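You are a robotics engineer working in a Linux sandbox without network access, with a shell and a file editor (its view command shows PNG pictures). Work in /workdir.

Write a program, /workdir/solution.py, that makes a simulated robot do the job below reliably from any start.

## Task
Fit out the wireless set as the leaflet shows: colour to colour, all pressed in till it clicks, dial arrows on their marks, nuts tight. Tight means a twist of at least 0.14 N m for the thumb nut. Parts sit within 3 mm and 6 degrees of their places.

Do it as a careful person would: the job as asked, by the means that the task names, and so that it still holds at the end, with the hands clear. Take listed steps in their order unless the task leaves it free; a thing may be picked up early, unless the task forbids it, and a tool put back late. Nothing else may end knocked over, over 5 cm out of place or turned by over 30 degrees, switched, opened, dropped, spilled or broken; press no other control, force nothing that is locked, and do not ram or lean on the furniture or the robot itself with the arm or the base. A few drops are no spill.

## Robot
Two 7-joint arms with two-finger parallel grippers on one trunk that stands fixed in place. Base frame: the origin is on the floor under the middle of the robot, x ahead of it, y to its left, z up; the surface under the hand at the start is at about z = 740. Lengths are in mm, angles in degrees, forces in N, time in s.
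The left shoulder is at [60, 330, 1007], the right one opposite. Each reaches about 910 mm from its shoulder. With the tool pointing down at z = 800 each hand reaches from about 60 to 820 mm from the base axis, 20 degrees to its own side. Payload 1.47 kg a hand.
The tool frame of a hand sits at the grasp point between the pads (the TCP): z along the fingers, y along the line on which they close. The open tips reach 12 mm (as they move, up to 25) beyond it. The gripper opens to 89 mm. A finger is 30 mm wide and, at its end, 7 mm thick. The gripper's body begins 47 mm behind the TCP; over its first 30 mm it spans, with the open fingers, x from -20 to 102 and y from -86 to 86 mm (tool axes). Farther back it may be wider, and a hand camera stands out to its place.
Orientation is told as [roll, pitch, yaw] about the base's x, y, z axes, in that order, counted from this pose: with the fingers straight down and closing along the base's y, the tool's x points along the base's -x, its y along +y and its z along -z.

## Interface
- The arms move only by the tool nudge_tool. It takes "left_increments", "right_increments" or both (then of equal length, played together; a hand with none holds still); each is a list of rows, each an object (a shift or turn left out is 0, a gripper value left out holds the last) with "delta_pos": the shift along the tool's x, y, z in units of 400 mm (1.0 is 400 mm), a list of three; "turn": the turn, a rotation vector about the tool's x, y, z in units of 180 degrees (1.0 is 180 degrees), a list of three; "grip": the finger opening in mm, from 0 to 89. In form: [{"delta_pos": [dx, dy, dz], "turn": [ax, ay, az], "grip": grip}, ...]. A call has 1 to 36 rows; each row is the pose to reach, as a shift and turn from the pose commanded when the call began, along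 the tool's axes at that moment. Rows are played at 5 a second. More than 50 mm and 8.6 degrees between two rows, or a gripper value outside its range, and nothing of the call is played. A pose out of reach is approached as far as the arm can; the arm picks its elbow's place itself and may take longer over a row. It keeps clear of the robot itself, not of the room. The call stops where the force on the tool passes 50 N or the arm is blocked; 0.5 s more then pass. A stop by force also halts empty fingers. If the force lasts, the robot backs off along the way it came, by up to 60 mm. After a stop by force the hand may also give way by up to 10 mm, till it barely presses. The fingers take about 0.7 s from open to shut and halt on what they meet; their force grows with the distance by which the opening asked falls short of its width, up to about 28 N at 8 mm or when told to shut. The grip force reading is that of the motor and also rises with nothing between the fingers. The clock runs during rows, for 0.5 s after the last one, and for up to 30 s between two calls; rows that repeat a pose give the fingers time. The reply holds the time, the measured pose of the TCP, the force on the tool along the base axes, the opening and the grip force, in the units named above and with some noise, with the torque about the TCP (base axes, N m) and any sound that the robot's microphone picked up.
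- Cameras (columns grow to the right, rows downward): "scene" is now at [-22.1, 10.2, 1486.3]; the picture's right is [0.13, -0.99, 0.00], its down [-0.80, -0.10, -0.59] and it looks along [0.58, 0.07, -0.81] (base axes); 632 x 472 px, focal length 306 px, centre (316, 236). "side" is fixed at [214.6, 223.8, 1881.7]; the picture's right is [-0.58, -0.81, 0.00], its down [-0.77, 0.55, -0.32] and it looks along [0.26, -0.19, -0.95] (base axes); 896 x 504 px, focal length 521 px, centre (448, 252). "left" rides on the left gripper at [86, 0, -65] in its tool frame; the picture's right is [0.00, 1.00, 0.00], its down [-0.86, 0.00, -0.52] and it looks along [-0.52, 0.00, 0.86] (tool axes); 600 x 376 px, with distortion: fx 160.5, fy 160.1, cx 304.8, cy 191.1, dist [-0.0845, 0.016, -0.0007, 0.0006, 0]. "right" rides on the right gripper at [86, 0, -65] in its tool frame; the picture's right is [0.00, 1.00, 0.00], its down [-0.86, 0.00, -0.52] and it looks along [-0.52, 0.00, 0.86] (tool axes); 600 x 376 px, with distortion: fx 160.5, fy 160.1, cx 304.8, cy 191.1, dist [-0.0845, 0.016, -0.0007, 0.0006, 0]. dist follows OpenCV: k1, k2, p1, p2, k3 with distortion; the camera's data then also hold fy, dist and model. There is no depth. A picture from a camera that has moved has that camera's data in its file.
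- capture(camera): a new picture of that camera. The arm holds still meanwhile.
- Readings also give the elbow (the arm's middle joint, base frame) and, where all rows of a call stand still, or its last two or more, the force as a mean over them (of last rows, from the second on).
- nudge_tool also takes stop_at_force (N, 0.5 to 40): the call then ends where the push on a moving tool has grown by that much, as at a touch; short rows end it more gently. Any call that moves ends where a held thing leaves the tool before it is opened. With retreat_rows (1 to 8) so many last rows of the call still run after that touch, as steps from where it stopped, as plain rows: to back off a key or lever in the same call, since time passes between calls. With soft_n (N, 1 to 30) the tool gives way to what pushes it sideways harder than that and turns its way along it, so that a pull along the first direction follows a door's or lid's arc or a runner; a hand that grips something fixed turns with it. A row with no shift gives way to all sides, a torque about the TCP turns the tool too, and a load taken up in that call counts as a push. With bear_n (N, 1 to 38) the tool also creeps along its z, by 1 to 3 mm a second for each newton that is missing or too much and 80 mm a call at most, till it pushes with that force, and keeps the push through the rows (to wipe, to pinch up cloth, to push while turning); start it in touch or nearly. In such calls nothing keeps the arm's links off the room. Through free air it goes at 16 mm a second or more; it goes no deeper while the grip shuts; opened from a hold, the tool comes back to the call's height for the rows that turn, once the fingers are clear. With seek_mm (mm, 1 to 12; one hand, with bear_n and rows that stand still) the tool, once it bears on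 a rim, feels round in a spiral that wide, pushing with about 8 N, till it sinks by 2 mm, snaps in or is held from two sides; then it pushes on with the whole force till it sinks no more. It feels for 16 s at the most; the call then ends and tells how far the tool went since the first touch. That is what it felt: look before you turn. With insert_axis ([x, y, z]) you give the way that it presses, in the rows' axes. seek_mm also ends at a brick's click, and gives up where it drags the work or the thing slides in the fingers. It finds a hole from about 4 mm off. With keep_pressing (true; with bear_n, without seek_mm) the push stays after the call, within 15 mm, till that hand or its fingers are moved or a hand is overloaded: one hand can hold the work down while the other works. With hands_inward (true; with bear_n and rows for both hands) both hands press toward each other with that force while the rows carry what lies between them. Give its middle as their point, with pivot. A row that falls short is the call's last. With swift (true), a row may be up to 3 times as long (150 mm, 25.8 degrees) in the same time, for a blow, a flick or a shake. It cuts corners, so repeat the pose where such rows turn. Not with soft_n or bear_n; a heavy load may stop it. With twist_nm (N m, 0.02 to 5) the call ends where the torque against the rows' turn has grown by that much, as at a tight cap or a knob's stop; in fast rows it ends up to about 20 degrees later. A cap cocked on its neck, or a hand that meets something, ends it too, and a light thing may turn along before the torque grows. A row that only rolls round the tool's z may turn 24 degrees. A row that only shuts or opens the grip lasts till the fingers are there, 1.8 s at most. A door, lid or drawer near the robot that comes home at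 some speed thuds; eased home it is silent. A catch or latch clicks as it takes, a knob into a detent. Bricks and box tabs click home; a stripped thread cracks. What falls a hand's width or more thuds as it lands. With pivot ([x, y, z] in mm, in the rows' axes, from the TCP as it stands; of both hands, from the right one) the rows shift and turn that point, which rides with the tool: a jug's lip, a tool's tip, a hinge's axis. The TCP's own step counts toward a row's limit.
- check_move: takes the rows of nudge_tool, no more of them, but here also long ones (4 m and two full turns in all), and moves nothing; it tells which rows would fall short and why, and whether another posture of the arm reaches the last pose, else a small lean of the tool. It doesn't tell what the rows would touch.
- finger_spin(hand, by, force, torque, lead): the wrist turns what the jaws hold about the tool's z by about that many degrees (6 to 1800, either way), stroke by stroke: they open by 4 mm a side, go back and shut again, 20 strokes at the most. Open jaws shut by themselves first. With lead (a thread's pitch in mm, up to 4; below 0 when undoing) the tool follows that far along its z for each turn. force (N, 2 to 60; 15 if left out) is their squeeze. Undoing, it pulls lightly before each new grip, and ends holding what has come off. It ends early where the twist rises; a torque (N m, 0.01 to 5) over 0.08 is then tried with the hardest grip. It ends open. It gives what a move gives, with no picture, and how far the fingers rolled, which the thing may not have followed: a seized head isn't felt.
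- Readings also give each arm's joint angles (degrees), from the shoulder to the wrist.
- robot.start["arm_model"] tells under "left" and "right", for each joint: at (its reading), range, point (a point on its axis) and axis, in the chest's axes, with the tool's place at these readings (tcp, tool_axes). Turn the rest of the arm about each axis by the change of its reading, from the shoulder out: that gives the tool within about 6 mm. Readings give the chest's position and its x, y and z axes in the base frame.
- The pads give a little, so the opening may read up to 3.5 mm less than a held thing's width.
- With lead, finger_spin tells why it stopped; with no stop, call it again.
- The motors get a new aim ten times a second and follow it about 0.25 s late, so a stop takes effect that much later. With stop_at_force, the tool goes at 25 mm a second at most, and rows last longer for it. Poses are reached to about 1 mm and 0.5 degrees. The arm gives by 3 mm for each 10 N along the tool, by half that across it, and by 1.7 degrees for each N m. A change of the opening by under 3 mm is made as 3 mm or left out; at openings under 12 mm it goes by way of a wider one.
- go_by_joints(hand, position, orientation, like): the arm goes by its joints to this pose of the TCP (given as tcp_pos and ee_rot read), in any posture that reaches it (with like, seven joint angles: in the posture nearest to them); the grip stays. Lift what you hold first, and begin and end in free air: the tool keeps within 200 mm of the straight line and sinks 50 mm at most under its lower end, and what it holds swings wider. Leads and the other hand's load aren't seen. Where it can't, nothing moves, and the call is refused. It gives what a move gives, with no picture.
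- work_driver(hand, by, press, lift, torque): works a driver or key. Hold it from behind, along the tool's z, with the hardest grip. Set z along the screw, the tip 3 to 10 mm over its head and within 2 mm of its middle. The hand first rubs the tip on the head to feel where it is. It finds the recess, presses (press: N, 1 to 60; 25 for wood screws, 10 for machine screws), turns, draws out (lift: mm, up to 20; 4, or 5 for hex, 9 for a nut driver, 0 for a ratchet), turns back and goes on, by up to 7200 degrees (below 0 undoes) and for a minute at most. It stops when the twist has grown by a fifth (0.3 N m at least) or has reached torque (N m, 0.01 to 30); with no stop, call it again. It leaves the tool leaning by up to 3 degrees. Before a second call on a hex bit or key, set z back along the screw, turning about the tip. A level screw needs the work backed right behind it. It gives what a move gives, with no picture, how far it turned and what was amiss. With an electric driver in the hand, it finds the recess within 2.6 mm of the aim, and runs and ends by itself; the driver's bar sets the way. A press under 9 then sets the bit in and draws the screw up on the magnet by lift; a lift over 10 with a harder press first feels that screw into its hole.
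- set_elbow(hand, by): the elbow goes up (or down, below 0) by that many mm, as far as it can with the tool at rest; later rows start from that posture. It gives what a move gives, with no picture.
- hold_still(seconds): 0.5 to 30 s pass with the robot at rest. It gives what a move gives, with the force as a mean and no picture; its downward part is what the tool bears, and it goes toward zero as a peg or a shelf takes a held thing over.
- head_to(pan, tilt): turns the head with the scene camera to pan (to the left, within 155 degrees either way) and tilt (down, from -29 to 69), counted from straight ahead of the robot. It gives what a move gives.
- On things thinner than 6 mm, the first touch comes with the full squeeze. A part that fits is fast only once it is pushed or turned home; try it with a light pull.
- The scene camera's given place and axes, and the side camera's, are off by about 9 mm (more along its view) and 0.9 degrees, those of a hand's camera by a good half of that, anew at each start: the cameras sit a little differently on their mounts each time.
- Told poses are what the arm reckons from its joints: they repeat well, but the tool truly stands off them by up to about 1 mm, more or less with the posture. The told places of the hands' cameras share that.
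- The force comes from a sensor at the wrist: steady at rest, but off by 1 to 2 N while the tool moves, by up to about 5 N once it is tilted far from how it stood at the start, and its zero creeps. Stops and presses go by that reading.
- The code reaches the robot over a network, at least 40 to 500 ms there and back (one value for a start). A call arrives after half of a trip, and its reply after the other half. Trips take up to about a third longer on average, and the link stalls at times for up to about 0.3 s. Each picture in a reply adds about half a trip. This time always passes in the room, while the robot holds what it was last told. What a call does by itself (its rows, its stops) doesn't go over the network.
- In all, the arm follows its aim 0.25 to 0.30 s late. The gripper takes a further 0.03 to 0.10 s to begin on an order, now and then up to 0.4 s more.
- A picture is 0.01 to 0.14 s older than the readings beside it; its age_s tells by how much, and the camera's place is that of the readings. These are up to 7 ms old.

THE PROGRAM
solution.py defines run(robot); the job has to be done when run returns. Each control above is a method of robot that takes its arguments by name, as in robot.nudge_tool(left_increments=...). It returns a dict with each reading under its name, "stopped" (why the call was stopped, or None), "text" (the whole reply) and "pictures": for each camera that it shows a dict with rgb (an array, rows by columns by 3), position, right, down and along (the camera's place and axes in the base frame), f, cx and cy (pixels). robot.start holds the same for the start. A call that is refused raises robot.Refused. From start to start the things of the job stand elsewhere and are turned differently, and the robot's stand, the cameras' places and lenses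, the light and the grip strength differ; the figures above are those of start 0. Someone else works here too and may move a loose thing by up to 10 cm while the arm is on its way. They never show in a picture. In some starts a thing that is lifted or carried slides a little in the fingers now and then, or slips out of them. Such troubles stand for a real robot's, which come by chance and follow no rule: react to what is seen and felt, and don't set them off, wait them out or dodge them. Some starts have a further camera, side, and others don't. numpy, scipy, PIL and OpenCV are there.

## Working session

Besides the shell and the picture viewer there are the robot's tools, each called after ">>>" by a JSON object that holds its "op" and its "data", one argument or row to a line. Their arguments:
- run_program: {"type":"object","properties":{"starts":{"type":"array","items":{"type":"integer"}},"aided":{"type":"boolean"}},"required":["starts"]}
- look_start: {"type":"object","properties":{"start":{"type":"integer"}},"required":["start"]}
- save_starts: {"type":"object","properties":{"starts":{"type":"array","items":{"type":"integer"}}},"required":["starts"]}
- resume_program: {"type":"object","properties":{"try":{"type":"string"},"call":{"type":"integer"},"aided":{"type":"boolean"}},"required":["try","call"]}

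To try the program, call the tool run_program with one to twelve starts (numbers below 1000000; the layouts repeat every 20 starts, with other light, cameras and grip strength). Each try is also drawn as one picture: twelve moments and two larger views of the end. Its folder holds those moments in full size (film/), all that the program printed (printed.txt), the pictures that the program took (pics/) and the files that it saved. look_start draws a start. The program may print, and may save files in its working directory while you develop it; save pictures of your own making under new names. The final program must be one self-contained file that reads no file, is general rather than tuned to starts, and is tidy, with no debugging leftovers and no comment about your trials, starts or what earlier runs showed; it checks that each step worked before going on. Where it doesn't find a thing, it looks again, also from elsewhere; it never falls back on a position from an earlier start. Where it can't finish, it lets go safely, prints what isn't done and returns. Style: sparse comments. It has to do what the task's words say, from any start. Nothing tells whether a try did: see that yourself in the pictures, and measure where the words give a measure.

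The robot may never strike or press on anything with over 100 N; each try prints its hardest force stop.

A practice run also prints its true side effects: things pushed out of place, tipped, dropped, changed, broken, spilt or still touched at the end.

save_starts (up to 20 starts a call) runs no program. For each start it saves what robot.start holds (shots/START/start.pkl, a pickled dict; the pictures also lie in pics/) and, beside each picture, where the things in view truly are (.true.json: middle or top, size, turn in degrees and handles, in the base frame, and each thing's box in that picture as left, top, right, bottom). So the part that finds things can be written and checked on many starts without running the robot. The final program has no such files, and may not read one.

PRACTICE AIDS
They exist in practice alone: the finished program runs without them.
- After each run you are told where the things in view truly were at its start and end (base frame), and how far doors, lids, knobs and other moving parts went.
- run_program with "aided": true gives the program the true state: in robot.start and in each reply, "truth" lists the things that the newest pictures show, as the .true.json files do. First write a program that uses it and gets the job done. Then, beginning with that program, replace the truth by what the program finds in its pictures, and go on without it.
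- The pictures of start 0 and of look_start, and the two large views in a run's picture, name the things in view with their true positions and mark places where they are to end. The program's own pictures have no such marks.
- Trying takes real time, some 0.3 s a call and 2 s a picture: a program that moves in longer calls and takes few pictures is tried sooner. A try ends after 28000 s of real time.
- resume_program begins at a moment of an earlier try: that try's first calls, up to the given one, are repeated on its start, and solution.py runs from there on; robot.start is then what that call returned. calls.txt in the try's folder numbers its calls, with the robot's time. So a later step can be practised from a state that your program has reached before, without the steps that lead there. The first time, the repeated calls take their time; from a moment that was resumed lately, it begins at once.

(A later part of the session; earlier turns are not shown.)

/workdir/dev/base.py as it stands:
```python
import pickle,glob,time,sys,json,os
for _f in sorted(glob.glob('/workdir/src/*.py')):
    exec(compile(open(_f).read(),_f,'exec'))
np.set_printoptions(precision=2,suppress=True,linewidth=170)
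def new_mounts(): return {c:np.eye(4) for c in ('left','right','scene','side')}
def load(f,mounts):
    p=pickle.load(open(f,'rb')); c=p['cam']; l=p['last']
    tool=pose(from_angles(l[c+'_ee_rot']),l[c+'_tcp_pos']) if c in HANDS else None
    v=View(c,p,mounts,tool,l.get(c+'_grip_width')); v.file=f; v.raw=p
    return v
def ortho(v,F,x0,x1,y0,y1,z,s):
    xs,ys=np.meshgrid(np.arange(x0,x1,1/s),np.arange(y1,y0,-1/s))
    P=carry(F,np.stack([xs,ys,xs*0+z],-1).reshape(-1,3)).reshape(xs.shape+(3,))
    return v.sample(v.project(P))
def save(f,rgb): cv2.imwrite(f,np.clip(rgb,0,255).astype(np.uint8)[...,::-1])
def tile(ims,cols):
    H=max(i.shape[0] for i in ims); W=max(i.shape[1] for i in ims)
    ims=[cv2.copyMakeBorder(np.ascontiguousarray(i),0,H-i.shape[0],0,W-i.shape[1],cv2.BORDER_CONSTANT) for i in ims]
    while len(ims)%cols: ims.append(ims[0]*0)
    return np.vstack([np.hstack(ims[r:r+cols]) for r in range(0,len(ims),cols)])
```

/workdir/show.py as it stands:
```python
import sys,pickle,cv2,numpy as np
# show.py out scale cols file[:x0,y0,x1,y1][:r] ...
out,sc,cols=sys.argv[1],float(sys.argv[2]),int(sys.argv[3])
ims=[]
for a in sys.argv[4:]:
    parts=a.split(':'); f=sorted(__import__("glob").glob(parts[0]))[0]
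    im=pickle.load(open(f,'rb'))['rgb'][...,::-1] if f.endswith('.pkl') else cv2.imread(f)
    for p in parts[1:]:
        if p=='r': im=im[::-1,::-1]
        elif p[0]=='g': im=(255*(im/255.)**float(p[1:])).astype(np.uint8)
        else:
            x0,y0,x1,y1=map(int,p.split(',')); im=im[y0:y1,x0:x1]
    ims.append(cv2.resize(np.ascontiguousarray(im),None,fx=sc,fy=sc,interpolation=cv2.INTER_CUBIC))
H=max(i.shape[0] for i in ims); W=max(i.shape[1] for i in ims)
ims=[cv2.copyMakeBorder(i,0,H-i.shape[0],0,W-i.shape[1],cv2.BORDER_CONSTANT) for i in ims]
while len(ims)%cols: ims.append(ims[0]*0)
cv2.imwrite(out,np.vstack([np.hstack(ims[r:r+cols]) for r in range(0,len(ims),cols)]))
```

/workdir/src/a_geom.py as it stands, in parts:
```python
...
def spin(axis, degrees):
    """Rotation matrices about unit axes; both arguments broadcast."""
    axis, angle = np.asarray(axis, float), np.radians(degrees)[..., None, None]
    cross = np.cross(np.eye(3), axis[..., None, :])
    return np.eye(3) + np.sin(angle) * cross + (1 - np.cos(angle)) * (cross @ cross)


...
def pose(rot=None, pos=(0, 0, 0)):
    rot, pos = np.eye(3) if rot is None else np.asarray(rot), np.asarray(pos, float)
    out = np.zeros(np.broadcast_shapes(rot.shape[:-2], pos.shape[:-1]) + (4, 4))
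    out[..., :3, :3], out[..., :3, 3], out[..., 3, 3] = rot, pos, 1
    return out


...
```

>>> {"op": "run_program", "data": {
  "starts": [110,111,112,113,115,116,117,118,119],
  "aided": true
}}

```text
start 110: the program ran to its end; ended at 66 s after 68 calls; force stops 0; side effects: none; picture: runs/008_start110/film.png
truly, at the start (base frame, mm): wireless case middle [595.0, 30.0, 792.0], turned -90.0 degrees; copper link middle [439.0, -283.0, 766.0], turned -99.0 degrees; thumb nut middle [412.0, 449.0, 763.0], turned -143.0 degrees; thumb nut middle [567.0, 446.0, 763.0], turned -56.0 degrees; resistor cartridge middle [493.0, -348.0, 766.0], turned -99.0 degrees; small knob middle [430.0, -110.0, 751.0], turned 47.0 degrees; small knob middle [429.0, -12.0, 751.0], turned -106.0 degrees; tuning dial middle [415.0, -389.0, 763.0], turned -116.0 degrees; tuning dial middle [599.0, -290.0, 767.0], turned 171.0 degrees; red plug middle [592.0, 243.0, 747.0], turned -24.0 degrees; yellow plug middle [407.0, 141.0, 747.0], turned -160.0 degrees; blue plug middle [378.0, 443.0, 747.0], turned 163.0 degrees; green coil middle [676.0, -322.0, 792.0], turned -99.0 degrees; red coil middle [666.0, -384.0, 788.0], turned -99.0 degrees; cream coil middle [647.0, -194.0, 772.0], turned -107.0 degrees; silver valve middle [628.0, 475.0, 766.0], turned 123.0 degrees
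truly, at the end (base frame, mm): wireless case middle [595.0, 30.0, 792.0], turned -90.0 degrees; copper link middle [439.0, -283.0, 766.0], turned -99.0 degrees; thumb nut middle [412.0, 449.0, 763.0], turned -143.0 degrees; thumb nut middle [567.0, 446.0, 763.0], turned -56.0 degrees; resistor cartridge middle [493.0, -348.0, 766.0], turned -99.0 degrees; small knob middle [430.0, -110.0, 751.0], turned 47.0 degrees; small knob middle [429.0, -12.0, 751.0], turned -106.0 degrees; tuning dial middle [415.0, -389.0, 763.0], turned -116.0 degrees; tuning dial middle [599.0, -290.0, 767.0], turned 171.0 degrees; red plug middle [592.0, 243.0, 747.0], turned -24.0 degrees; yellow plug middle [407.0, 141.0, 747.0], turned -160.0 degrees; blue plug middle [378.0, 443.0, 747.0], turned 163.0 degrees; green coil middle [676.0, -322.0, 792.0], turned -99.0 degrees; red coil middle [666.0, -384.0, 788.0], turned -99.0 degrees; cream coil middle [647.0, -194.0, 772.0], turned -107.0 degrees; silver valve middle [628.0, 475.0, 766.0], turned 123.0 degrees

start 111: the program ran to its end; ended at 98 s after 67 calls; force stops 0; side effects: none; picture: runs/008_start111/film.png
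truly, at the start (base frame, mm): wireless case middle [645.0, 180.0, 792.0], turned -90.0 degrees; copper link middle [482.0, -159.0, 766.0], turned -101.0 degrees; thumb nut middle [439.0, 442.0, 747.0], turned 47.0 degrees; thumb nut middle [528.0, 509.0, 763.0], turned 165.0 degrees; resistor cartridge middle [533.0, -225.0, 766.0], turned -101.0 degrees; small knob middle [680.0, -63.0, 752.0], turned 174.0 degrees; small knob middle [464.0, 20.0, 751.0], turned 81.0 degrees; tuning dial middle [472.0, -66.0, 767.0], turned -14.0 degrees; tuning dial middle [620.0, -206.0, 767.0], turned 12.0 degrees; red plug middle [589.0, 395.0, 747.0], turned 18.0 degrees; yellow plug middle [464.0, 190.0, 747.0], turned 117.0 degrees; blue plug middle [478.0, 643.0, 747.0], turned -75.0 degrees; green coil middle [717.0, -204.0, 792.0], turned -101.0 degrees; red coil middle [706.0, -265.0, 788.0], turned -101.0 degrees; cream coil middle [471.0, 101.0, 749.0], turned 62.0 degrees; silver valve middle [563.0, 678.0, 759.0], turned -6.0 degrees
truly, at the end (base frame, mm): wireless case middle [645.0, 180.0, 792.0], turned -90.0 degrees; copper link middle [482.0, -159.0, 766.0], turned -101.0 degrees; thumb nut middle [439.0, 442.0, 747.0], turned 47.0 degrees; thumb nut middle [528.0, 509.0, 763.0], turned 165.0 degrees; resistor cartridge middle [533.0, -225.0, 766.0], turned -101.0 degrees; small knob middle [680.0, -63.0, 752.0], turned 174.0 degrees; small knob middle [464.0, 20.0, 751.0], turned 81.0 degrees; tuning dial middle [472.0, -66.0, 767.0], turned -14.0 degrees; tuning dial middle [620.0, -206.0, 767.0], turned 12.0 degrees; red plug middle [589.0, 395.0, 747.0], turned 18.0 degrees; yellow plug middle [464.0, 190.0, 747.0], turned 117.0 degrees; blue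 plug middle [478.0, 643.0, 747.0], turned -75.0 degrees; green coil middle [717.0, -204.0, 792.0], turned -101.0 degrees; red coil middle [706.0, -265.0, 788.0], turned -101.0 degrees; cream coil middle [471.0, 101.0, 749.0], turned 62.0 degrees; silver valve middle [563.0, 678.0, 759.0], turned -6.0 degrees

start 112: the program ran to its end; ended at 92 s after 68 calls; force stops 0; side effects: none; picture: runs/008_start112/film.png
truly, at the start (base frame, mm): wireless case middle [445.0, 180.0, 792.0], turned -90.0 degrees; copper link middle [299.0, -135.0, 766.0], turned -90.0 degrees; thumb nut middle [263.0, 297.0, 747.0], turned 124.0 degrees; thumb nut middle [397.0, 533.0, 763.0], turned 151.0 degrees; resistor cartridge middle [363.0, -190.0, 766.0], turned -90.0 degrees; small knob middle [396.0, -277.0, 751.0], turned 27.0 degrees; small knob middle [291.0, 92.0, 751.0], turned -69.0 degrees; tuning dial middle [443.0, -122.0, 767.0], turned -109.0 degrees; tuning dial middle [301.0, -249.0, 761.0], turned 150.0 degrees; red plug middle [545.0, 405.0, 747.0], turned 68.0 degrees; yellow plug middle [244.0, 551.0, 747.0], turned 145.0 degrees; blue plug middle [374.0, 635.0, 747.0], turned 88.0 degrees; green coil middle [539.0, -136.0, 792.0], turned -90.0 degrees; red coil middle [539.0, -198.0, 788.0], turned -90.0 degrees; cream coil middle [506.0, -308.0, 749.0], turned 155.0 degrees; silver valve middle [548.0, 663.0, 759.0], turned -1.0 degrees
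truly, at the end (base frame, mm): wireless case middle [445.0, 180.0, 792.0], turned -90.0 degrees; copper link middle [299.0, -135.0, 766.0], turned -90.0 degrees; thumb nut middle [263.0, 297.0, 747.0], turned 124.0 degrees; thumb nut middle [397.0, 533.0, 763.0], turned 151.0 degrees; resistor cartridge middle [363.0, -190.0, 766.0], turned -90.0 degrees; small knob middle [396.0, -277.0, 751.0], turned 27.0 degrees; small knob middle [291.0, 92.0, 751.0], turned -69.0 degrees; tuning dial middle [443.0, -122.0, 767.0], turned -109.0 degrees; tuning dial middle [301.0, -249.0, 761.0], turned 150.0 degrees; red plug middle [545.0, 405.0, 747.0], turned 68.0 degrees; yellow plug middle [244.0, 551.0, 747.0], turned 145.0 degrees; blue plug middle [374.0, 635.0, 747.0], turned 88.0 degrees; green coil middle [539.0, -136.0, 792.0], turned -90.0 degrees; red coil middle [539.0, -198.0, 788.0], turned -90.0 degrees; cream coil middle [506.0, -308.0, 749.0], turned 155.0 degrees; silver valve middle [548.0, 663.0, 759.0], turned -1.0 degrees

start 113: the program ran to its end; ended at 74 s after 68 calls; force stops 0; side effects: none; picture: runs/008_start113/film.png
truly, at the start (base frame, mm): wireless case middle [619.0, 120.0, 792.0], turned -85.0 degrees; copper link middle [465.0, -229.0, 766.0], turned -93.0 degrees; thumb nut middle [491.0, 569.0, 763.0], turned -14.0 degrees; thumb nut middle [519.0, 428.0, 763.0], turned 103.0 degrees; resistor cartridge middle [526.0, -287.0, 766.0], turned -93.0 degrees; small knob middle [610.0, -323.0, 767.0], turned 22.0 degrees; small knob middle [429.0, -66.0, 751.0], turned 46.0 degrees; tuning dial middle [557.0, -208.0, 767.0], turned 10.0 degrees; tuning dial middle [466.0, -323.0, 767.0], turned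 9.0 degrees; red plug middle [436.0, 90.0, 747.0], turned -56.0 degrees; yellow plug middle [749.0, 349.0, 747.0], turned -99.0 degrees; blue plug middle [450.0, 286.0, 747.0], turned 105.0 degrees; green coil middle [705.0, -240.0, 792.0], turned -93.0 degrees; red coil middle [702.0, -302.0, 788.0], turned -93.0 degrees; cream coil middle [707.0, -178.0, 784.0], turned -93.0 degrees; silver valve middle [715.0, 479.0, 775.0], turned -75.0 degrees
truly, at the end (base frame, mm): wireless case middle [619.0, 120.0, 792.0], turned -85.0 degrees; copper link middle [465.0, -229.0, 766.0], turned -93.0 degrees; thumb nut middle [491.0, 569.0, 763.0], turned -14.0 degrees; thumb nut middle [519.0, 428.0, 763.0], turned 103.0 degrees; resistor cartridge middle [526.0, -287.0, 766.0], turned -93.0 degrees; small knob middle [610.0, -323.0, 767.0], turned 22.0 degrees; small knob middle [429.0, -66.0, 751.0], turned 46.0 degrees; tuning dial middle [557.0, -208.0, 767.0], turned 10.0 degrees; tuning dial middle [466.0, -323.0, 767.0], turned 9.0 degrees; red plug middle [436.0, 90.0, 747.0], turned -56.0 degrees; yellow plug middle [749.0, 349.0, 747.0], turned -99.0 degrees; blue plug middle [450.0, 286.0, 747.0], turned 105.0 degrees; green coil middle [705.0, -240.0, 792.0], turned -93.0 degrees; red coil middle [702.0, -302.0, 788.0], turned -93.0 degrees; cream coil middle [707.0, -178.0, 784.0], turned -93.0 degrees; silver valve middle [715.0, 479.0, 775.0], turned -75.0 degrees

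start 115: the program ran to its end; ended at 70 s after 68 calls; force stops 0; side effects: none; picture: runs/008_start115/film.png
truly, at the start (base frame, mm): wireless case middle [595.0, 180.0, 792.0], turned -90.0 degrees; copper link middle [445.0, -135.0, 766.0], turned -92.0 degrees; thumb nut middle [543.0, 636.0, 747.0], turned 98.0 degrees; thumb nut middle [504.0, 586.0, 763.0], turned 43.0 degrees; resistor cartridge middle [507.0, -193.0, 766.0], turned -92.0 degrees; small knob middle [691.0, -75.0, 767.0], turned 44.0 degrees; small knob middle [546.0, -272.0, 751.0], turned 78.0 degrees; tuning dial middle [404.0, 76.0, 751.0], turned 173.0 degrees; tuning dial middle [664.0, -296.0, 751.0], turned 63.0 degrees; red plug middle [433.0, 189.0, 747.0], turned -55.0 degrees; yellow plug middle [372.0, 524.0, 747.0], turned -139.0 degrees; blue plug middle [581.0, 643.0, 747.0], turned -102.0 degrees; green coil middle [685.0, -144.0, 792.0], turned -92.0 degrees; red coil middle [683.0, -206.0, 788.0], turned -92.0 degrees; cream coil middle [533.0, -304.0, 749.0], turned 102.0 degrees; silver valve middle [713.0, 658.0, 759.0], turned 27.0 degrees
truly, at the end (base frame, mm): wireless case middle [595.0, 180.0, 792.0], turned -90.0 degrees; copper link middle [445.0, -135.0, 766.0], turned -92.0 degrees; thumb nut middle [543.0, 636.0, 747.0], turned 98.0 degrees; thumb nut middle [504.0, 586.0, 763.0], turned 43.0 degrees; resistor cartridge middle [507.0, -193.0, 766.0], turned -92.0 degrees; small knob middle [691.0, -75.0, 767.0], turned 44.0 degrees; small knob middle [546.0, -272.0, 751.0], turned 78.0 degrees; tuning dial middle [404.0, 76.0, 751.0], turned 173.0 degrees; tuning dial middle [664.0, -296.0, 751.0], turned 63.0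 degrees; red plug middle [433.0, 189.0, 747.0], turned -55.0 degrees; yellow plug middle [372.0, 524.0, 747.0], turned -139.0 degrees; blue plug middle [581.0, 643.0, 747.0], turned -102.0 degrees; green coil middle [685.0, -144.0, 792.0], turned -92.0 degrees; red coil middle [683.0, -206.0, 788.0], turned -92.0 degrees; cream coil middle [533.0, -304.0, 749.0], turned 102.0 degrees; silver valve middle [713.0, 658.0, 759.0], turned 27.0 degrees

start 116: the program ran to its end; ended at 78 s after 68 calls; force stops 0; side effects: none; picture: runs/008_start116/film.png
truly, at the start (base frame, mm): wireless case middle [595.0, 80.0, 792.0], turned -90.0 degrees; copper link middle [459.0, -268.0, 766.0], turned -88.0 degrees; thumb nut middle [457.0, 543.0, 747.0], turned -137.0 degrees; thumb nut middle [445.0, 286.0, 747.0], turned 102.0 degrees; resistor cartridge middle [524.0, -321.0, 766.0], turned -88.0 degrees; small knob middle [428.0, 115.0, 751.0], turned -8.0 degrees; small knob middle [422.0, -113.0, 751.0], turned 68.0 degrees; tuning dial middle [583.0, -322.0, 767.0], turned 165.0 degrees; tuning dial middle [700.0, -391.0, 751.0], turned 123.0 degrees; red plug middle [520.0, 582.0, 747.0], turned 3.0 degrees; yellow plug middle [351.0, 242.0, 747.0], turned 125.0 degrees; blue plug middle [702.0, 569.0, 747.0], turned 35.0 degrees; green coil middle [699.0, -260.0, 792.0], turned -88.0 degrees; red coil middle [701.0, -322.0, 788.0], turned -88.0 degrees; cream coil middle [697.0, -198.0, 784.0], turned -88.0 degrees; silver valve middle [599.0, 579.0, 759.0], turned 17.0 degrees
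truly, at the end (base frame, mm): wireless case middle [595.0, 80.0, 792.0], turned -90.0 degrees; copper link middle [459.0, -268.0, 766.0], turned -88.0 degrees; thumb nut middle [457.0, 543.0, 747.0], turned -137.0 degrees; thumb nut middle [445.0, 286.0, 747.0], turned 102.0 degrees; resistor cartridge middle [524.0, -321.0, 766.0], turned -88.0 degrees; small knob middle [428.0, 115.0, 751.0], turned -8.0 degrees; small knob middle [422.0, -113.0, 751.0], turned 68.0 degrees; tuning dial middle [583.0, -322.0, 767.0], turned 165.0 degrees; tuning dial middle [700.0, -391.0, 751.0], turned 123.0 degrees; red plug middle [520.0, 582.0, 747.0], turned 3.0 degrees; yellow plug middle [351.0, 242.0, 747.0], turned 125.0 degrees; blue plug middle [702.0, 569.0, 747.0], turned 35.0 degrees; green coil middle [699.0, -260.0, 792.0], turned -88.0 degrees; red coil middle [701.0, -322.0, 788.0], turned -88.0 degrees; cream coil middle [697.0, -198.0, 784.0], turned -88.0 degrees; silver valve middle [599.0, 579.0, 759.0], turned 17.0 degrees

start 117: the program ran to its end; ended at 101 s after 68 calls; force stops 0; side effects: none; picture: runs/008_start117/film.png
truly, at the start (base frame, mm): wireless case middle [647.0, 85.0, 792.0], turned -90.0 degrees; copper link middle [501.0, -231.0, 766.0], turned -94.0 degrees; thumb nut middle [412.0, 358.0, 747.0], turned -85.0 degrees; thumb nut middle [468.0, 82.0, 747.0], turned -118.0 degrees; resistor cartridge middle [560.0, -290.0, 766.0], turned -94.0 degrees; small knob middle [450.0, -253.0, 752.0], turned 103.0 degrees; small knob middle [713.0, -407.0, 751.0], turned -38.0 degrees; tuning dial middle [638.0, -183.0, 767.0], turned 99.0 degrees; tuning dial middle [468.0, -37.0, 751.0], turned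 173.0 degrees; red plug middle [483.0, 529.0, 747.0], turned 136.0 degrees; yellow plug middle [402.0, 183.0, 747.0], turned -129.0 degrees; blue plug middle [480.0, 264.0, 747.0], turned 139.0 degrees; green coil middle [740.0, -247.0, 792.0], turned -94.0 degrees; red coil middle [736.0, -309.0, 788.0], turned -94.0 degrees; cream coil middle [628.0, -377.0, 749.0], turned 8.0 degrees; silver valve middle [691.0, 594.0, 759.0], turned 156.0 degrees
truly, at the end (base frame, mm): wireless case middle [647.0, 85.0, 792.0], turned -90.0 degrees; copper link middle [501.0, -231.0, 766.0], turned -94.0 degrees; thumb nut middle [412.0, 358.0, 747.0], turned -85.0 degrees; thumb nut middle [468.0, 82.0, 747.0], turned -118.0 degrees; resistor cartridge middle [560.0, -290.0, 766.0], turned -94.0 degrees; small knob middle [450.0, -253.0, 752.0], turned 103.0 degrees; small knob middle [713.0, -407.0, 751.0], turned -38.0 degrees; tuning dial middle [638.0, -183.0, 767.0], turned 99.0 degrees; tuning dial middle [468.0, -37.0, 751.0], turned 173.0 degrees; red plug middle [483.0, 529.0, 747.0], turned 136.0 degrees; yellow plug middle [402.0, 183.0, 747.0], turned -129.0 degrees; blue plug middle [480.0, 264.0, 747.0], turned 139.0 degrees; green coil middle [740.0, -247.0, 792.0], turned -94.0 degrees; red coil middle [736.0, -309.0, 788.0], turned -94.0 degrees; cream coil middle [628.0, -377.0, 749.0], turned 8.0 degrees; silver valve middle [691.0, 594.0, 759.0], turned 156.0 degrees

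start 118: the program ran to its end; ended at 69 s after 68 calls; force stops 0; side effects: none; picture: runs/008_start118/film.png
truly, at the start (base frame, mm): wireless case middle [545.0, 130.0, 792.0], turned -90.0 degrees; copper link middle [400.0, -211.0, 766.0], turned -89.0 degrees; thumb nut middle [327.0, 432.0, 747.0], turned -47.0 degrees; thumb nut middle [606.0, 337.0, 747.0], turned -157.0 degrees; resistor cartridge middle [465.0, -265.0, 766.0], turned -89.0 degrees; small knob middle [363.0, 130.0, 751.0], turned 119.0 degrees; small knob middle [323.0, -144.0, 751.0], turned -79.0 degrees; tuning dial middle [544.0, -160.0, 767.0], turned -124.0 degrees; tuning dial middle [575.0, -342.0, 751.0], turned -56.0 degrees; red plug middle [636.0, 592.0, 747.0], turned 159.0 degrees; yellow plug middle [331.0, 300.0, 747.0], turned -101.0 degrees; blue plug middle [575.0, 644.0, 747.0], turned 123.0 degrees; green coil middle [640.0, -206.0, 792.0], turned -89.0 degrees; red coil middle [642.0, -268.0, 788.0], turned -89.0 degrees; cream coil middle [639.0, -144.0, 784.0], turned -89.0 degrees; silver valve middle [411.0, 651.0, 759.0], turned -124.0 degrees
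truly, at the end (base frame, mm): wireless case middle [545.0, 130.0, 792.0], turned -90.0 degrees; copper link middle [400.0, -211.0, 766.0], turned -89.0 degrees; thumb nut middle [327.0, 432.0, 747.0], turned -47.0 degrees; thumb nut middle [606.0, 337.0, 747.0], turned -157.0 degrees; resistor cartridge middle [465.0, -265.0, 766.0], turned -89.0 degrees; small knob middle [363.0, 130.0, 751.0], turned 119.0 degrees; small knob middle [323.0, -144.0, 751.0], turned -79.0 degrees; tuning dial middle [544.0, -160.0, 767.0], turned -124.0 degrees; tuning dial middle [575.0, -342.0, 751.0], turned -56.0 degrees; red plug middle [636.0, 592.0, 747.0], turned 159.0 degrees; yellow plug middle [331.0, 300.0, 747.0], turned -101.0 degrees; blue plug middle [575.0, 644.0, 747.0], turned 123.0 degrees; green coil middle [640.0, -206.0, 792.0], turned -89.0 degrees; red coil middle [642.0, -268.0, 788.0], turned -89.0 degrees; cream coil middle [639.0, -144.0, 784.0], turned -89.0 degrees; silver valve middle [411.0, 651.0, 759.0], turned -124.0 degrees

start 119: the program ran to its end; ended at 67 s after 68 calls; force stops 0; side effects: none; picture: runs/008_start119/film.png
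truly, at the start (base frame, mm): wireless case middle [642.0, 145.0, 792.0], turned -89.0 degrees; copper link middle [466.0, -187.0, 766.0], turned -92.0 degrees; thumb nut middle [413.0, 228.0, 747.0], turned 53.0 degrees; thumb nut middle [435.0, 94.0, 747.0], turned -73.0 degrees; resistor cartridge middle [528.0, -244.0, 766.0], turned -92.0 degrees; small knob middle [765.0, -95.0, 751.0], turned -4.0 degrees; small knob middle [480.0, 79.0, 751.0], turned 127.0 degrees; tuning dial middle [738.0, -349.0, 751.0], turned -157.0 degrees; tuning dial middle [614.0, -310.0, 760.0], turned 153.0 degrees; red plug middle [505.0, 566.0, 747.0], turned 92.0 degrees; yellow plug middle [410.0, 432.0, 747.0], turned 142.0 degrees; blue plug middle [423.0, 522.0, 747.0], turned -153.0 degrees; green coil middle [706.0, -194.0, 792.0], turned -92.0 degrees; red coil middle [705.0, -256.0, 788.0], turned -92.0 degrees; cream coil middle [622.0, -74.0, 776.0], turned 89.0 degrees; silver valve middle [496.0, 433.0, 775.0], turned 178.0 degrees
truly, at the end (base frame, mm): wireless case middle [642.0, 145.0, 792.0], turned -89.0 degrees; copper link middle [466.0, -187.0, 766.0], turned -92.0 degrees; thumb nut middle [413.0, 228.0, 747.0], turned 53.0 degrees; thumb nut middle [435.0, 94.0, 747.0], turned -73.0 degrees; resistor cartridge middle [528.0, -244.0, 766.0], turned -92.0 degrees; small knob middle [765.0, -95.0, 751.0], turned -4.0 degrees; small knob middle [480.0, 79.0, 751.0], turned 127.0 degrees; tuning dial middle [738.0, -349.0, 751.0], turned -157.0 degrees; tuning dial middle [614.0, -310.0, 760.0], turned 153.0 degrees; red plug middle [505.0, 566.0, 747.0], turned 92.0 degrees; yellow plug middle [410.0, 432.0, 747.0], turned 142.0 degrees; blue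 plug middle [423.0, 522.0, 747.0], turned -153.0 degrees; green coil middle [706.0, -194.0, 792.0], turned -92.0 degrees; red coil middle [705.0, -256.0, 788.0], turned -92.0 degrees; cream coil middle [622.0, -74.0, 776.0], turned 89.0 degrees; silver valve middle [496.0, 433.0, 775.0], turned 178.0 degrees
```

```bash
cd /workdir
mkdir -p ds; for d in runs/00[678]_start1*; do n=${d##*start1}; ln -sfn ../$d ds/$((10#$n)); done; ls ds; for i in 0 3 7; do head -1 ds/$i/log.txt; tail -2 ds/$i/log.txt; done; ls ds/0 | head -70 | tr '\n' ' '; for i in $(seq 0 19); do grep -h -E 'BEGIN|END' ds/$i/log.txt | cut -c1-20 | tr '\n' ' '; echo; done
```

```text
0
1
10
11
12
13
14
15
16
17
18
19
2
3
4
5
6
7
8
9
BEGIN 09:00:44 0.12 0.03 0.01 2/141 2612
END 09:02:36 0.35 0.14 0.05 1/153 2679

BEGIN 09:00:44 0.12 0.03 0.01 4/141 2612
END 09:02:15 0.29 0.12 0.04 2/163 2654

BEGIN 09:01:33 0.45 0.12 0.04 1/163 2654
END 09:03:34 0.13 0.11 0.04 1/132 2751

calls.txt film film.png log.txt pics printed.txt shot_000_over.pkl shot_001_over.pkl shot_002_over.pkl shot_003_over.pkl shot_004_over.pkl shot_005_cal.pkl shot_006_cal.pkl shot_007_cal.pkl shot_008_cal.pkl shot_009_cal.pkl shot_010_cal.pkl shot_011_cal.pkl shot_012_cal.pkl shot_013_cal.pkl shot_014_cal.pkl shot_015_low.pkl shot_016_low.pkl shot_017_low.pkl shot_018_low.pkl shot_019_low.pkl shot_020_low.pkl shot_021_low.pkl shot_022_low.pkl shot_023_low.pkl shot_024_low.pkl shot_025_low.pkl shot_026_low.pkl shot_027_low.pkl shot_028_low.pkl shot_029_low.pkl shot_030_low.pkl shot_031_low.pkl shot_032_low.pkl shot_033_low.pkl shot_034_low.pkl shot_035_low.pkl shot_036_low.pkl shot_037_low.pkl shot_038_low.pkl solution.py BEGIN 09:00:44 0.12  END 09:02:36 0.35 0. 
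BEGIN 09:01:08 0.08  END 09:03:07 0.19 0. 
BEGIN 08:16:07 0.00  END 08:17:57 0.08 0. 
BEGIN 09:00:44 0.12  END 09:02:15 0.29 0. 
BEGIN 09:01:10 0.08  END 09:03:14 0.18 0. 
BEGIN 09:00:44 0.12  END 09:02:33 0.35 0. 
BEGIN 09:01:10 0.08  END 09:02:47 0.30 0. 
BEGIN 09:01:33 0.45  END 09:03:34 0.13 0. 
BEGIN 09:00:44 0.12  END 09:02:17 0.26 0. 
BEGIN 09:01:11 0.08  END 09:03:00 0.23 0. 
BEGIN 09:04:50 0.03  END 09:06:33 0.04 0. 
BEGIN 09:04:44 0.04  END 09:06:55 0.03 0. 
BEGIN 09:05:48 0.09  END 09:07:53 0.01 0. 
BEGIN 09:04:50 0.03  END 09:06:39 0.04 0. 
BEGIN 08:16:05 0.00  END 08:17:58 0.08 0. 
BEGIN 09:05:24 0.02  END 09:07:08 0.02 0. 
BEGIN 09:05:24 0.02  END 09:07:14 0.02 0. 
BEGIN 09:05:18 0.02  END 09:07:36 0.01 0. 
BEGIN 09:05:24 0.02  END 09:07:09 0.02 0. 
BEGIN 09:04:51 0.03  END 09:06:38 0.04 0. 
```

```bash
cd /workdir && python3 show.py v/a.png 1 3 "ds/3/shot_000*" "ds/3/shot_001*" "ds/3/shot_004*" "ds/3/shot_002*:r" "ds/3/shot_003*:r" "ds/3/shot_007*:r" "ds/11/shot_000*" "ds/11/shot_001*" "ds/11/shot_004*" "ds/11/shot_002*:r" "ds/11/shot_003*:r" "ds/11/shot_012*:r"
```

```text
(no output)
```

View /workdir/v/a.png

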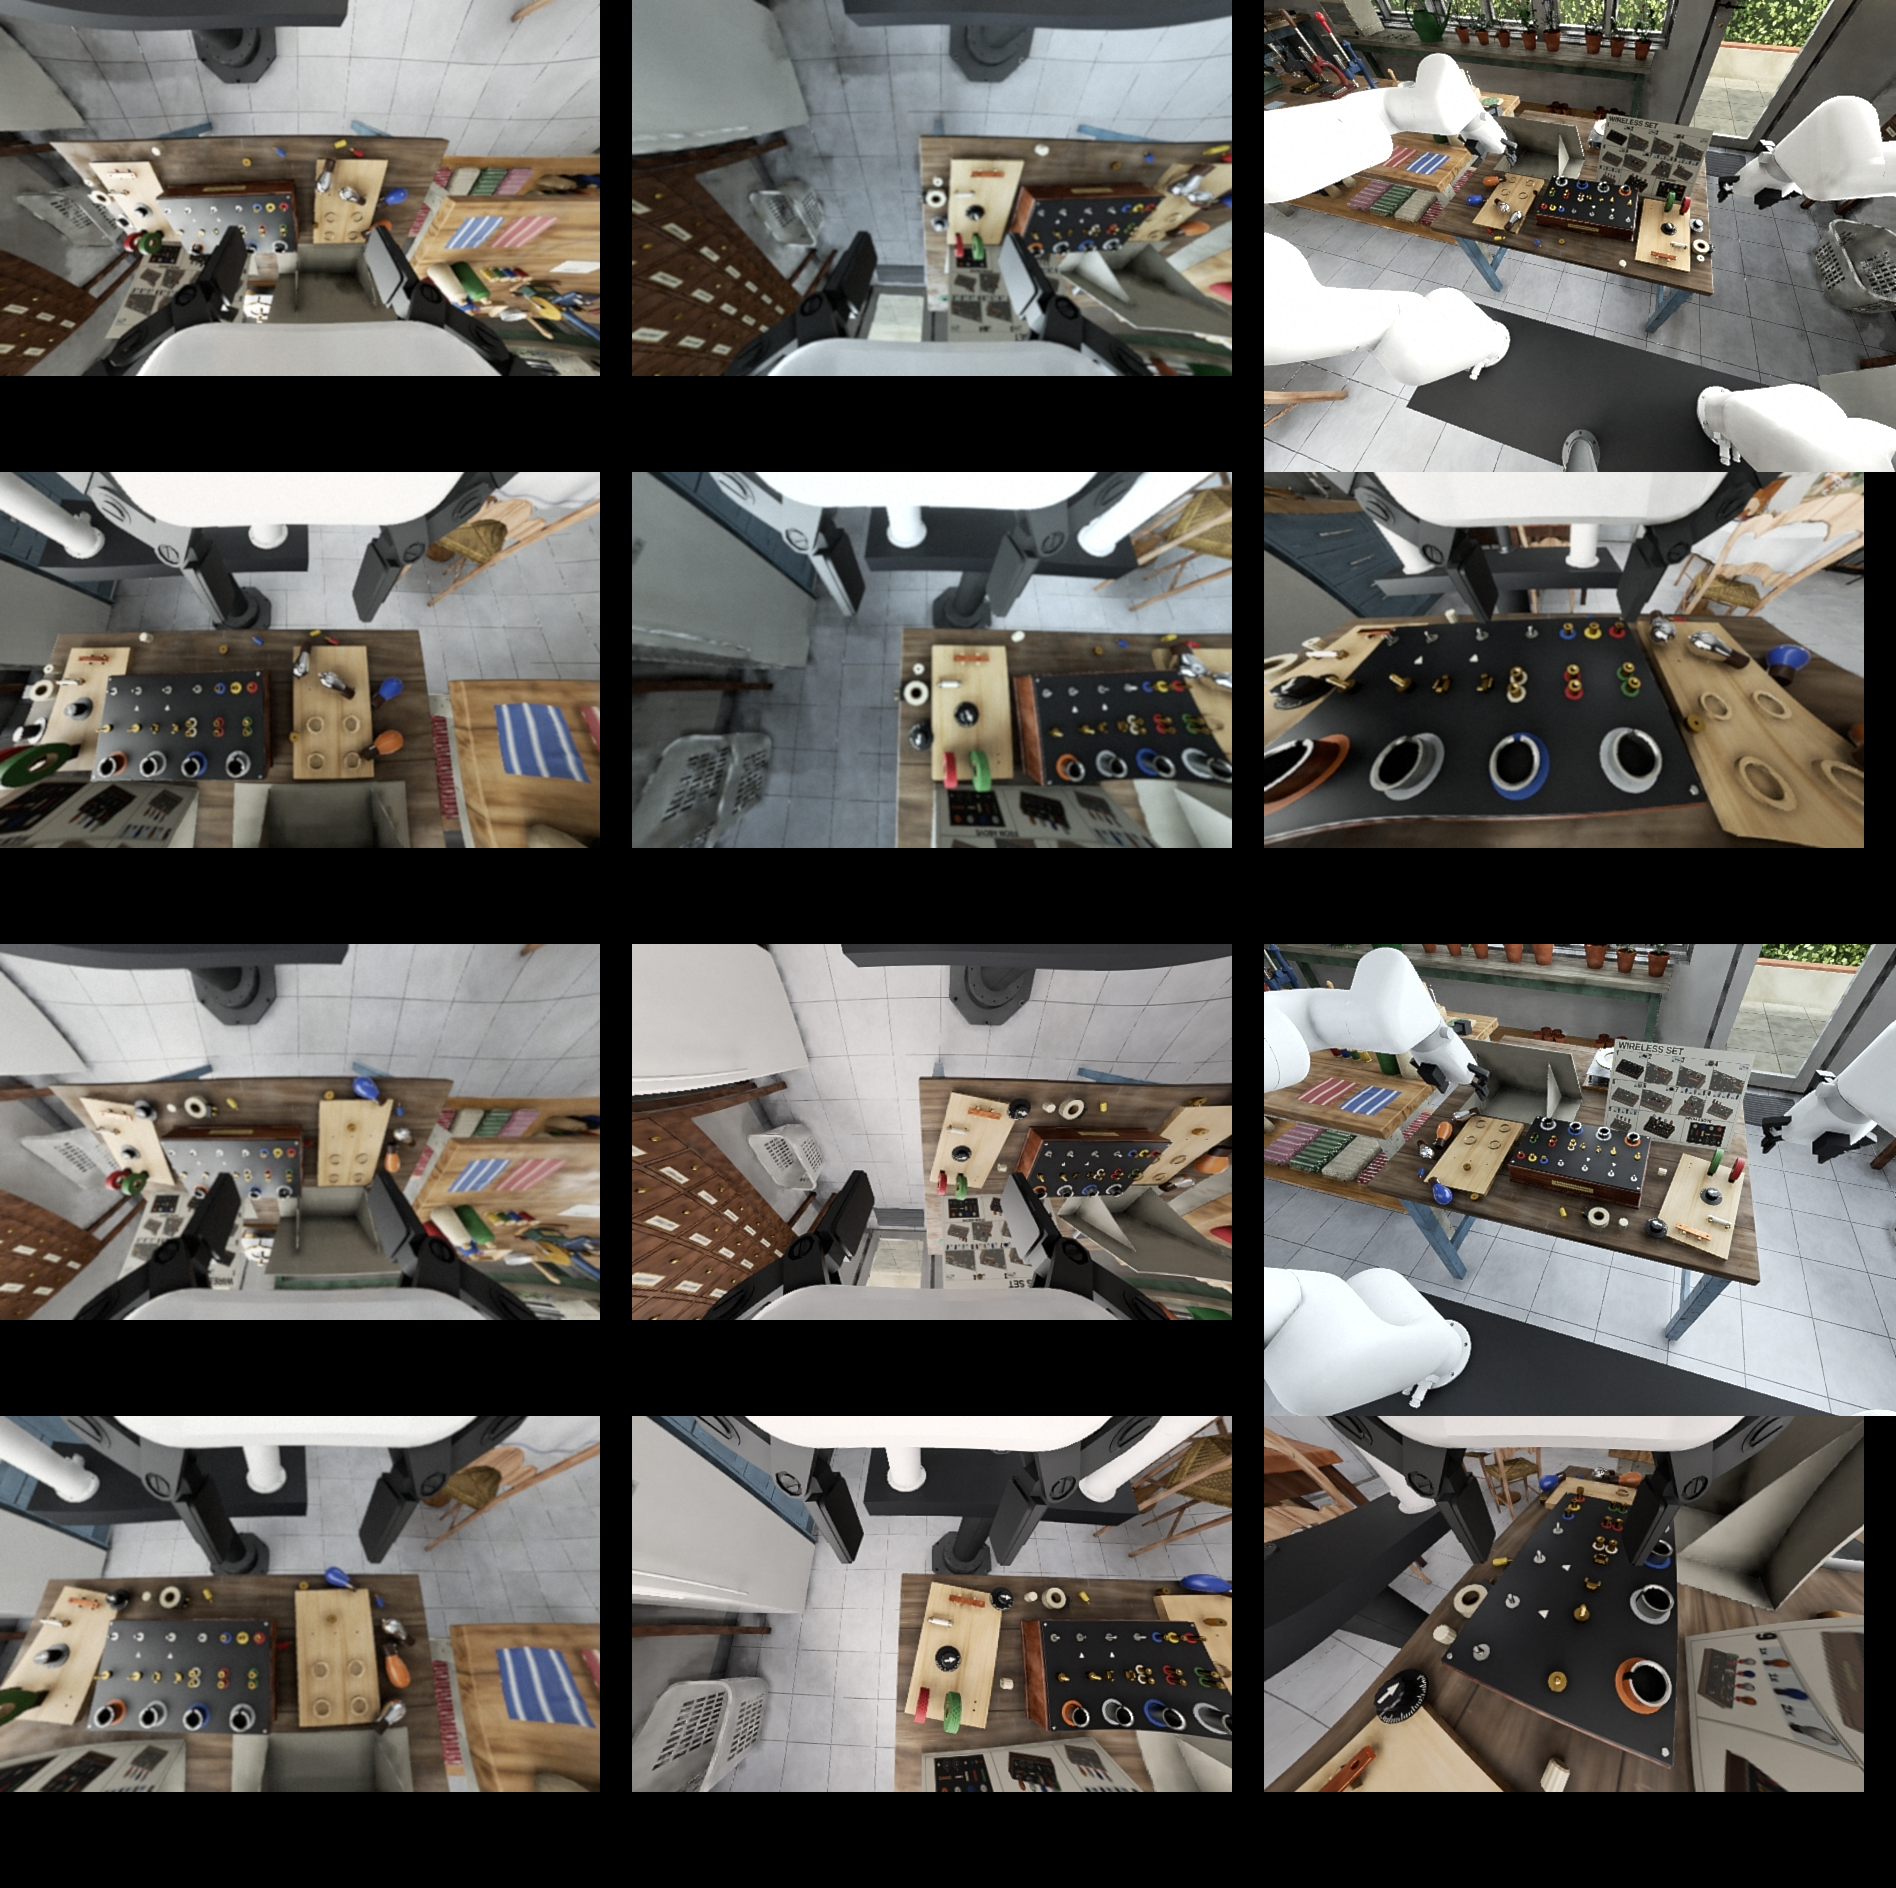

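```bash
cd /workdir && cat > dev/t6.py <<'E'
exec(open('dev/base.py').read())
ims=[]
for n in (0,3,7,11,14,17):
  for k in ('002','003'):
    v=load(glob.glob(f'ds/{n}/shot_{k}*')[0],new_mounts())
    t=[t for t in v.raw['truth'] if 'case' in t['name']]
    if not t: print('no case',n,k); continue
    t=t[0]
    if n==0: print(t)
    F=pose(spin(Z,t.get('turn',t.get('turned',t.get('yaw',0)))),[*t['centre'][:2],0])
    ims.append(ortho(v,F,-230,230,-150,150,820,1))
save('v/a.png',tile(ims,4))
E
python3 dev/t6.py; python3 - <<'E'
import pickle
d=pickle.load(open('/workdir/shots/3/start.pkl','rb'))
print([k for k in d])
import json
print(json.load(open(sorted(__import__('glob').glob('/workdir/shots/3/pics/*scene.true.json'))[0])))
E
```

```text
{'name': 'wireless case', 'centre': [508.0, 53.0, 792.0], 'size': [390.0, 240.0, 104.0], 'yaw': 90.0, 'tilt': 0, 'foot_top_z': [740.0, 844.0]}
{'name': 'wireless case', 'centre': [508.0, 53.0, 792.0], 'size': [390.0, 240.0, 104.0], 'yaw': 90.0, 'tilt': 0, 'foot_top_z': [740.0, 844.0]}
['stopped', 'text', 'time', 'left_tcp_pos', 'left_ee_rot', 'left_contact_force', 'left_wrist_torque', 'left_grip_width', 'left_grasp_force', 'left_joint angles', 'left_elbow', 'right_tcp_pos', 'right_ee_rot', 'right_contact_force', 'right_wrist_torque', 'right_grip_width', 'right_grasp_force', 'right_joint angles', 'right_elbow', 'chest position', 'chest axes', 'head pan, tilt', 'pictures', 'arm_model']
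{'time_s': 0.0, 'things': [{'name': 'wireless case', 'centre': [643.0, 165.0, 792.0], 'size': [390.0, 240.0, 104.0], 'yaw': -87.0, 'tilt': 0, 'foot_top_z': [740.0, 844.0], 'box': [247, 188, 364, 256]}, {'name': 'copper link', 'centre': [490.0, -150.0, 766.0], 'size': [90.0, 16.0, 5.0], 'yaw': -90.0, 'tilt': 0, 'foot_top_z': [764.0, 769.0], 'box': [383, 264, 413, 272]}, {'name': 'thumb nut', 'centre': [676.0, 417.0, 763.0], 'size': [21.0, 22.0, 15.0], 'yaw': -9.0, 'tilt': 0, 'foot_top_z': [756.0, 771.0]}, {'name': 'thumb nut', 'centre': [462.0, 227.0, 747.0], 'size': [21.0, 22.0, 15.0], 'yaw': 51.0, 'tilt': 0, 'foot_top_z': [740.0, 755.0], 'box': [276, 258, 283, 265]}, {'name': 'resistor cartridge', 'centre': [553.0, -205.0, 766.0], 'size': [56.0, 12.0, 12.0], 'yaw': -90.0, 'tilt': 4, 'foot_top_z': [760.0, 772.0], 'box': [406, 251, 424, 257]}, {'name': 'small knob', 'centre': [424.0, -12.0, 751.0], 'size': [24.0, 24.0, 23.0], 'yaw': -48.0, 'tilt': 0, 'foot_top_z': [740.0, 763.0], 'box': [348, 277, 356, 287]}, {'name': 'small knob', 'centre': [516.0, -281.0, 751.0], 'size': [24.0, 24.0, 23.0], 'yaw': 157.0, 'tilt': 180, 'foot_top_z': [740.0, 763.0], 'box': [434, 264, 444, 274]}, {'name': 'tuning dial', 'centre': [626.0, -164.0, 767.0], 'size': [62.0, 62.0, 23.0], 'yaw': -62.0, 'tilt': 0, 'foot_top_z': [756.0, 779.0], 'box': [392, 230, 410, 245]}, {'name': 'tuning dial', 'centre': [681.0, -275.0, 759.0], 'size': [62.0, 62.0, 23.0], 'yaw': -104.0, 'tilt': 16, 'foot_top_z': [738.0, 781.0], 'box': [424, 224, 439, 238]}, {'name': 'red plug', 'centre': [436.0, 517.0, 747.0], 'size': [14.0, 14.0, 38.0], 'yaw': 162.0, 'tilt': 89, 'foot_top_z': [738.0, 755.0], 'box': [189, 253, 199, 260]}, {'name': 'yellow plug', 'centre': [419.0, 468.0, 747.0], 'size': [14.0, 14.0, 38.0], 'yaw': -151.0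, 'tilt': 89, 'foot_top_z': [738.0, 755.0], 'box': [200, 261, 212, 266]}, {'name': 'blue plug', 'centre': [434.0, 314.0, 747.0], 'size': [14.0, 14.0, 38.0], 'yaw': -124.0, 'tilt': 89, 'foot_top_z': [739.0, 754.0], 'box': [247, 261, 256, 269]}, {'name': 'green coil', 'centre': [730.0, -150.0, 792.0], 'size': [19.0, 72.0, 96.0], 'yaw': -90.0, 'tilt': 0, 'foot_top_z': [744.0, 840.0], 'box': [394, 211, 403, 219]}, {'name': 'red coil', 'centre': [730.0, -212.0, 788.0], 'size': [19.0, 64.0, 88.0], 'yaw': -90.0, 'tilt': 0, 'foot_top_z': [744.0, 832.0]}, {'name': 'cream coil', 'centre': [577.0, -300.0, 749.0], 'size': [19.0, 56.0, 81.0], 'yaw': -91.0, 'tilt': 90, 'foot_top_z': [740.0, 759.0], 'box': [429, 247, 456, 264]}, {'name': 'silver valve', 'centre': [496.0, 438.0, 775.0], 'size': [44.0, 44.0, 93.0], 'yaw': 108.0, 'tilt': 83, 'foot_top_z': [744.0, 806.0], 'box': [210, 229, 232, 254]}]}
```

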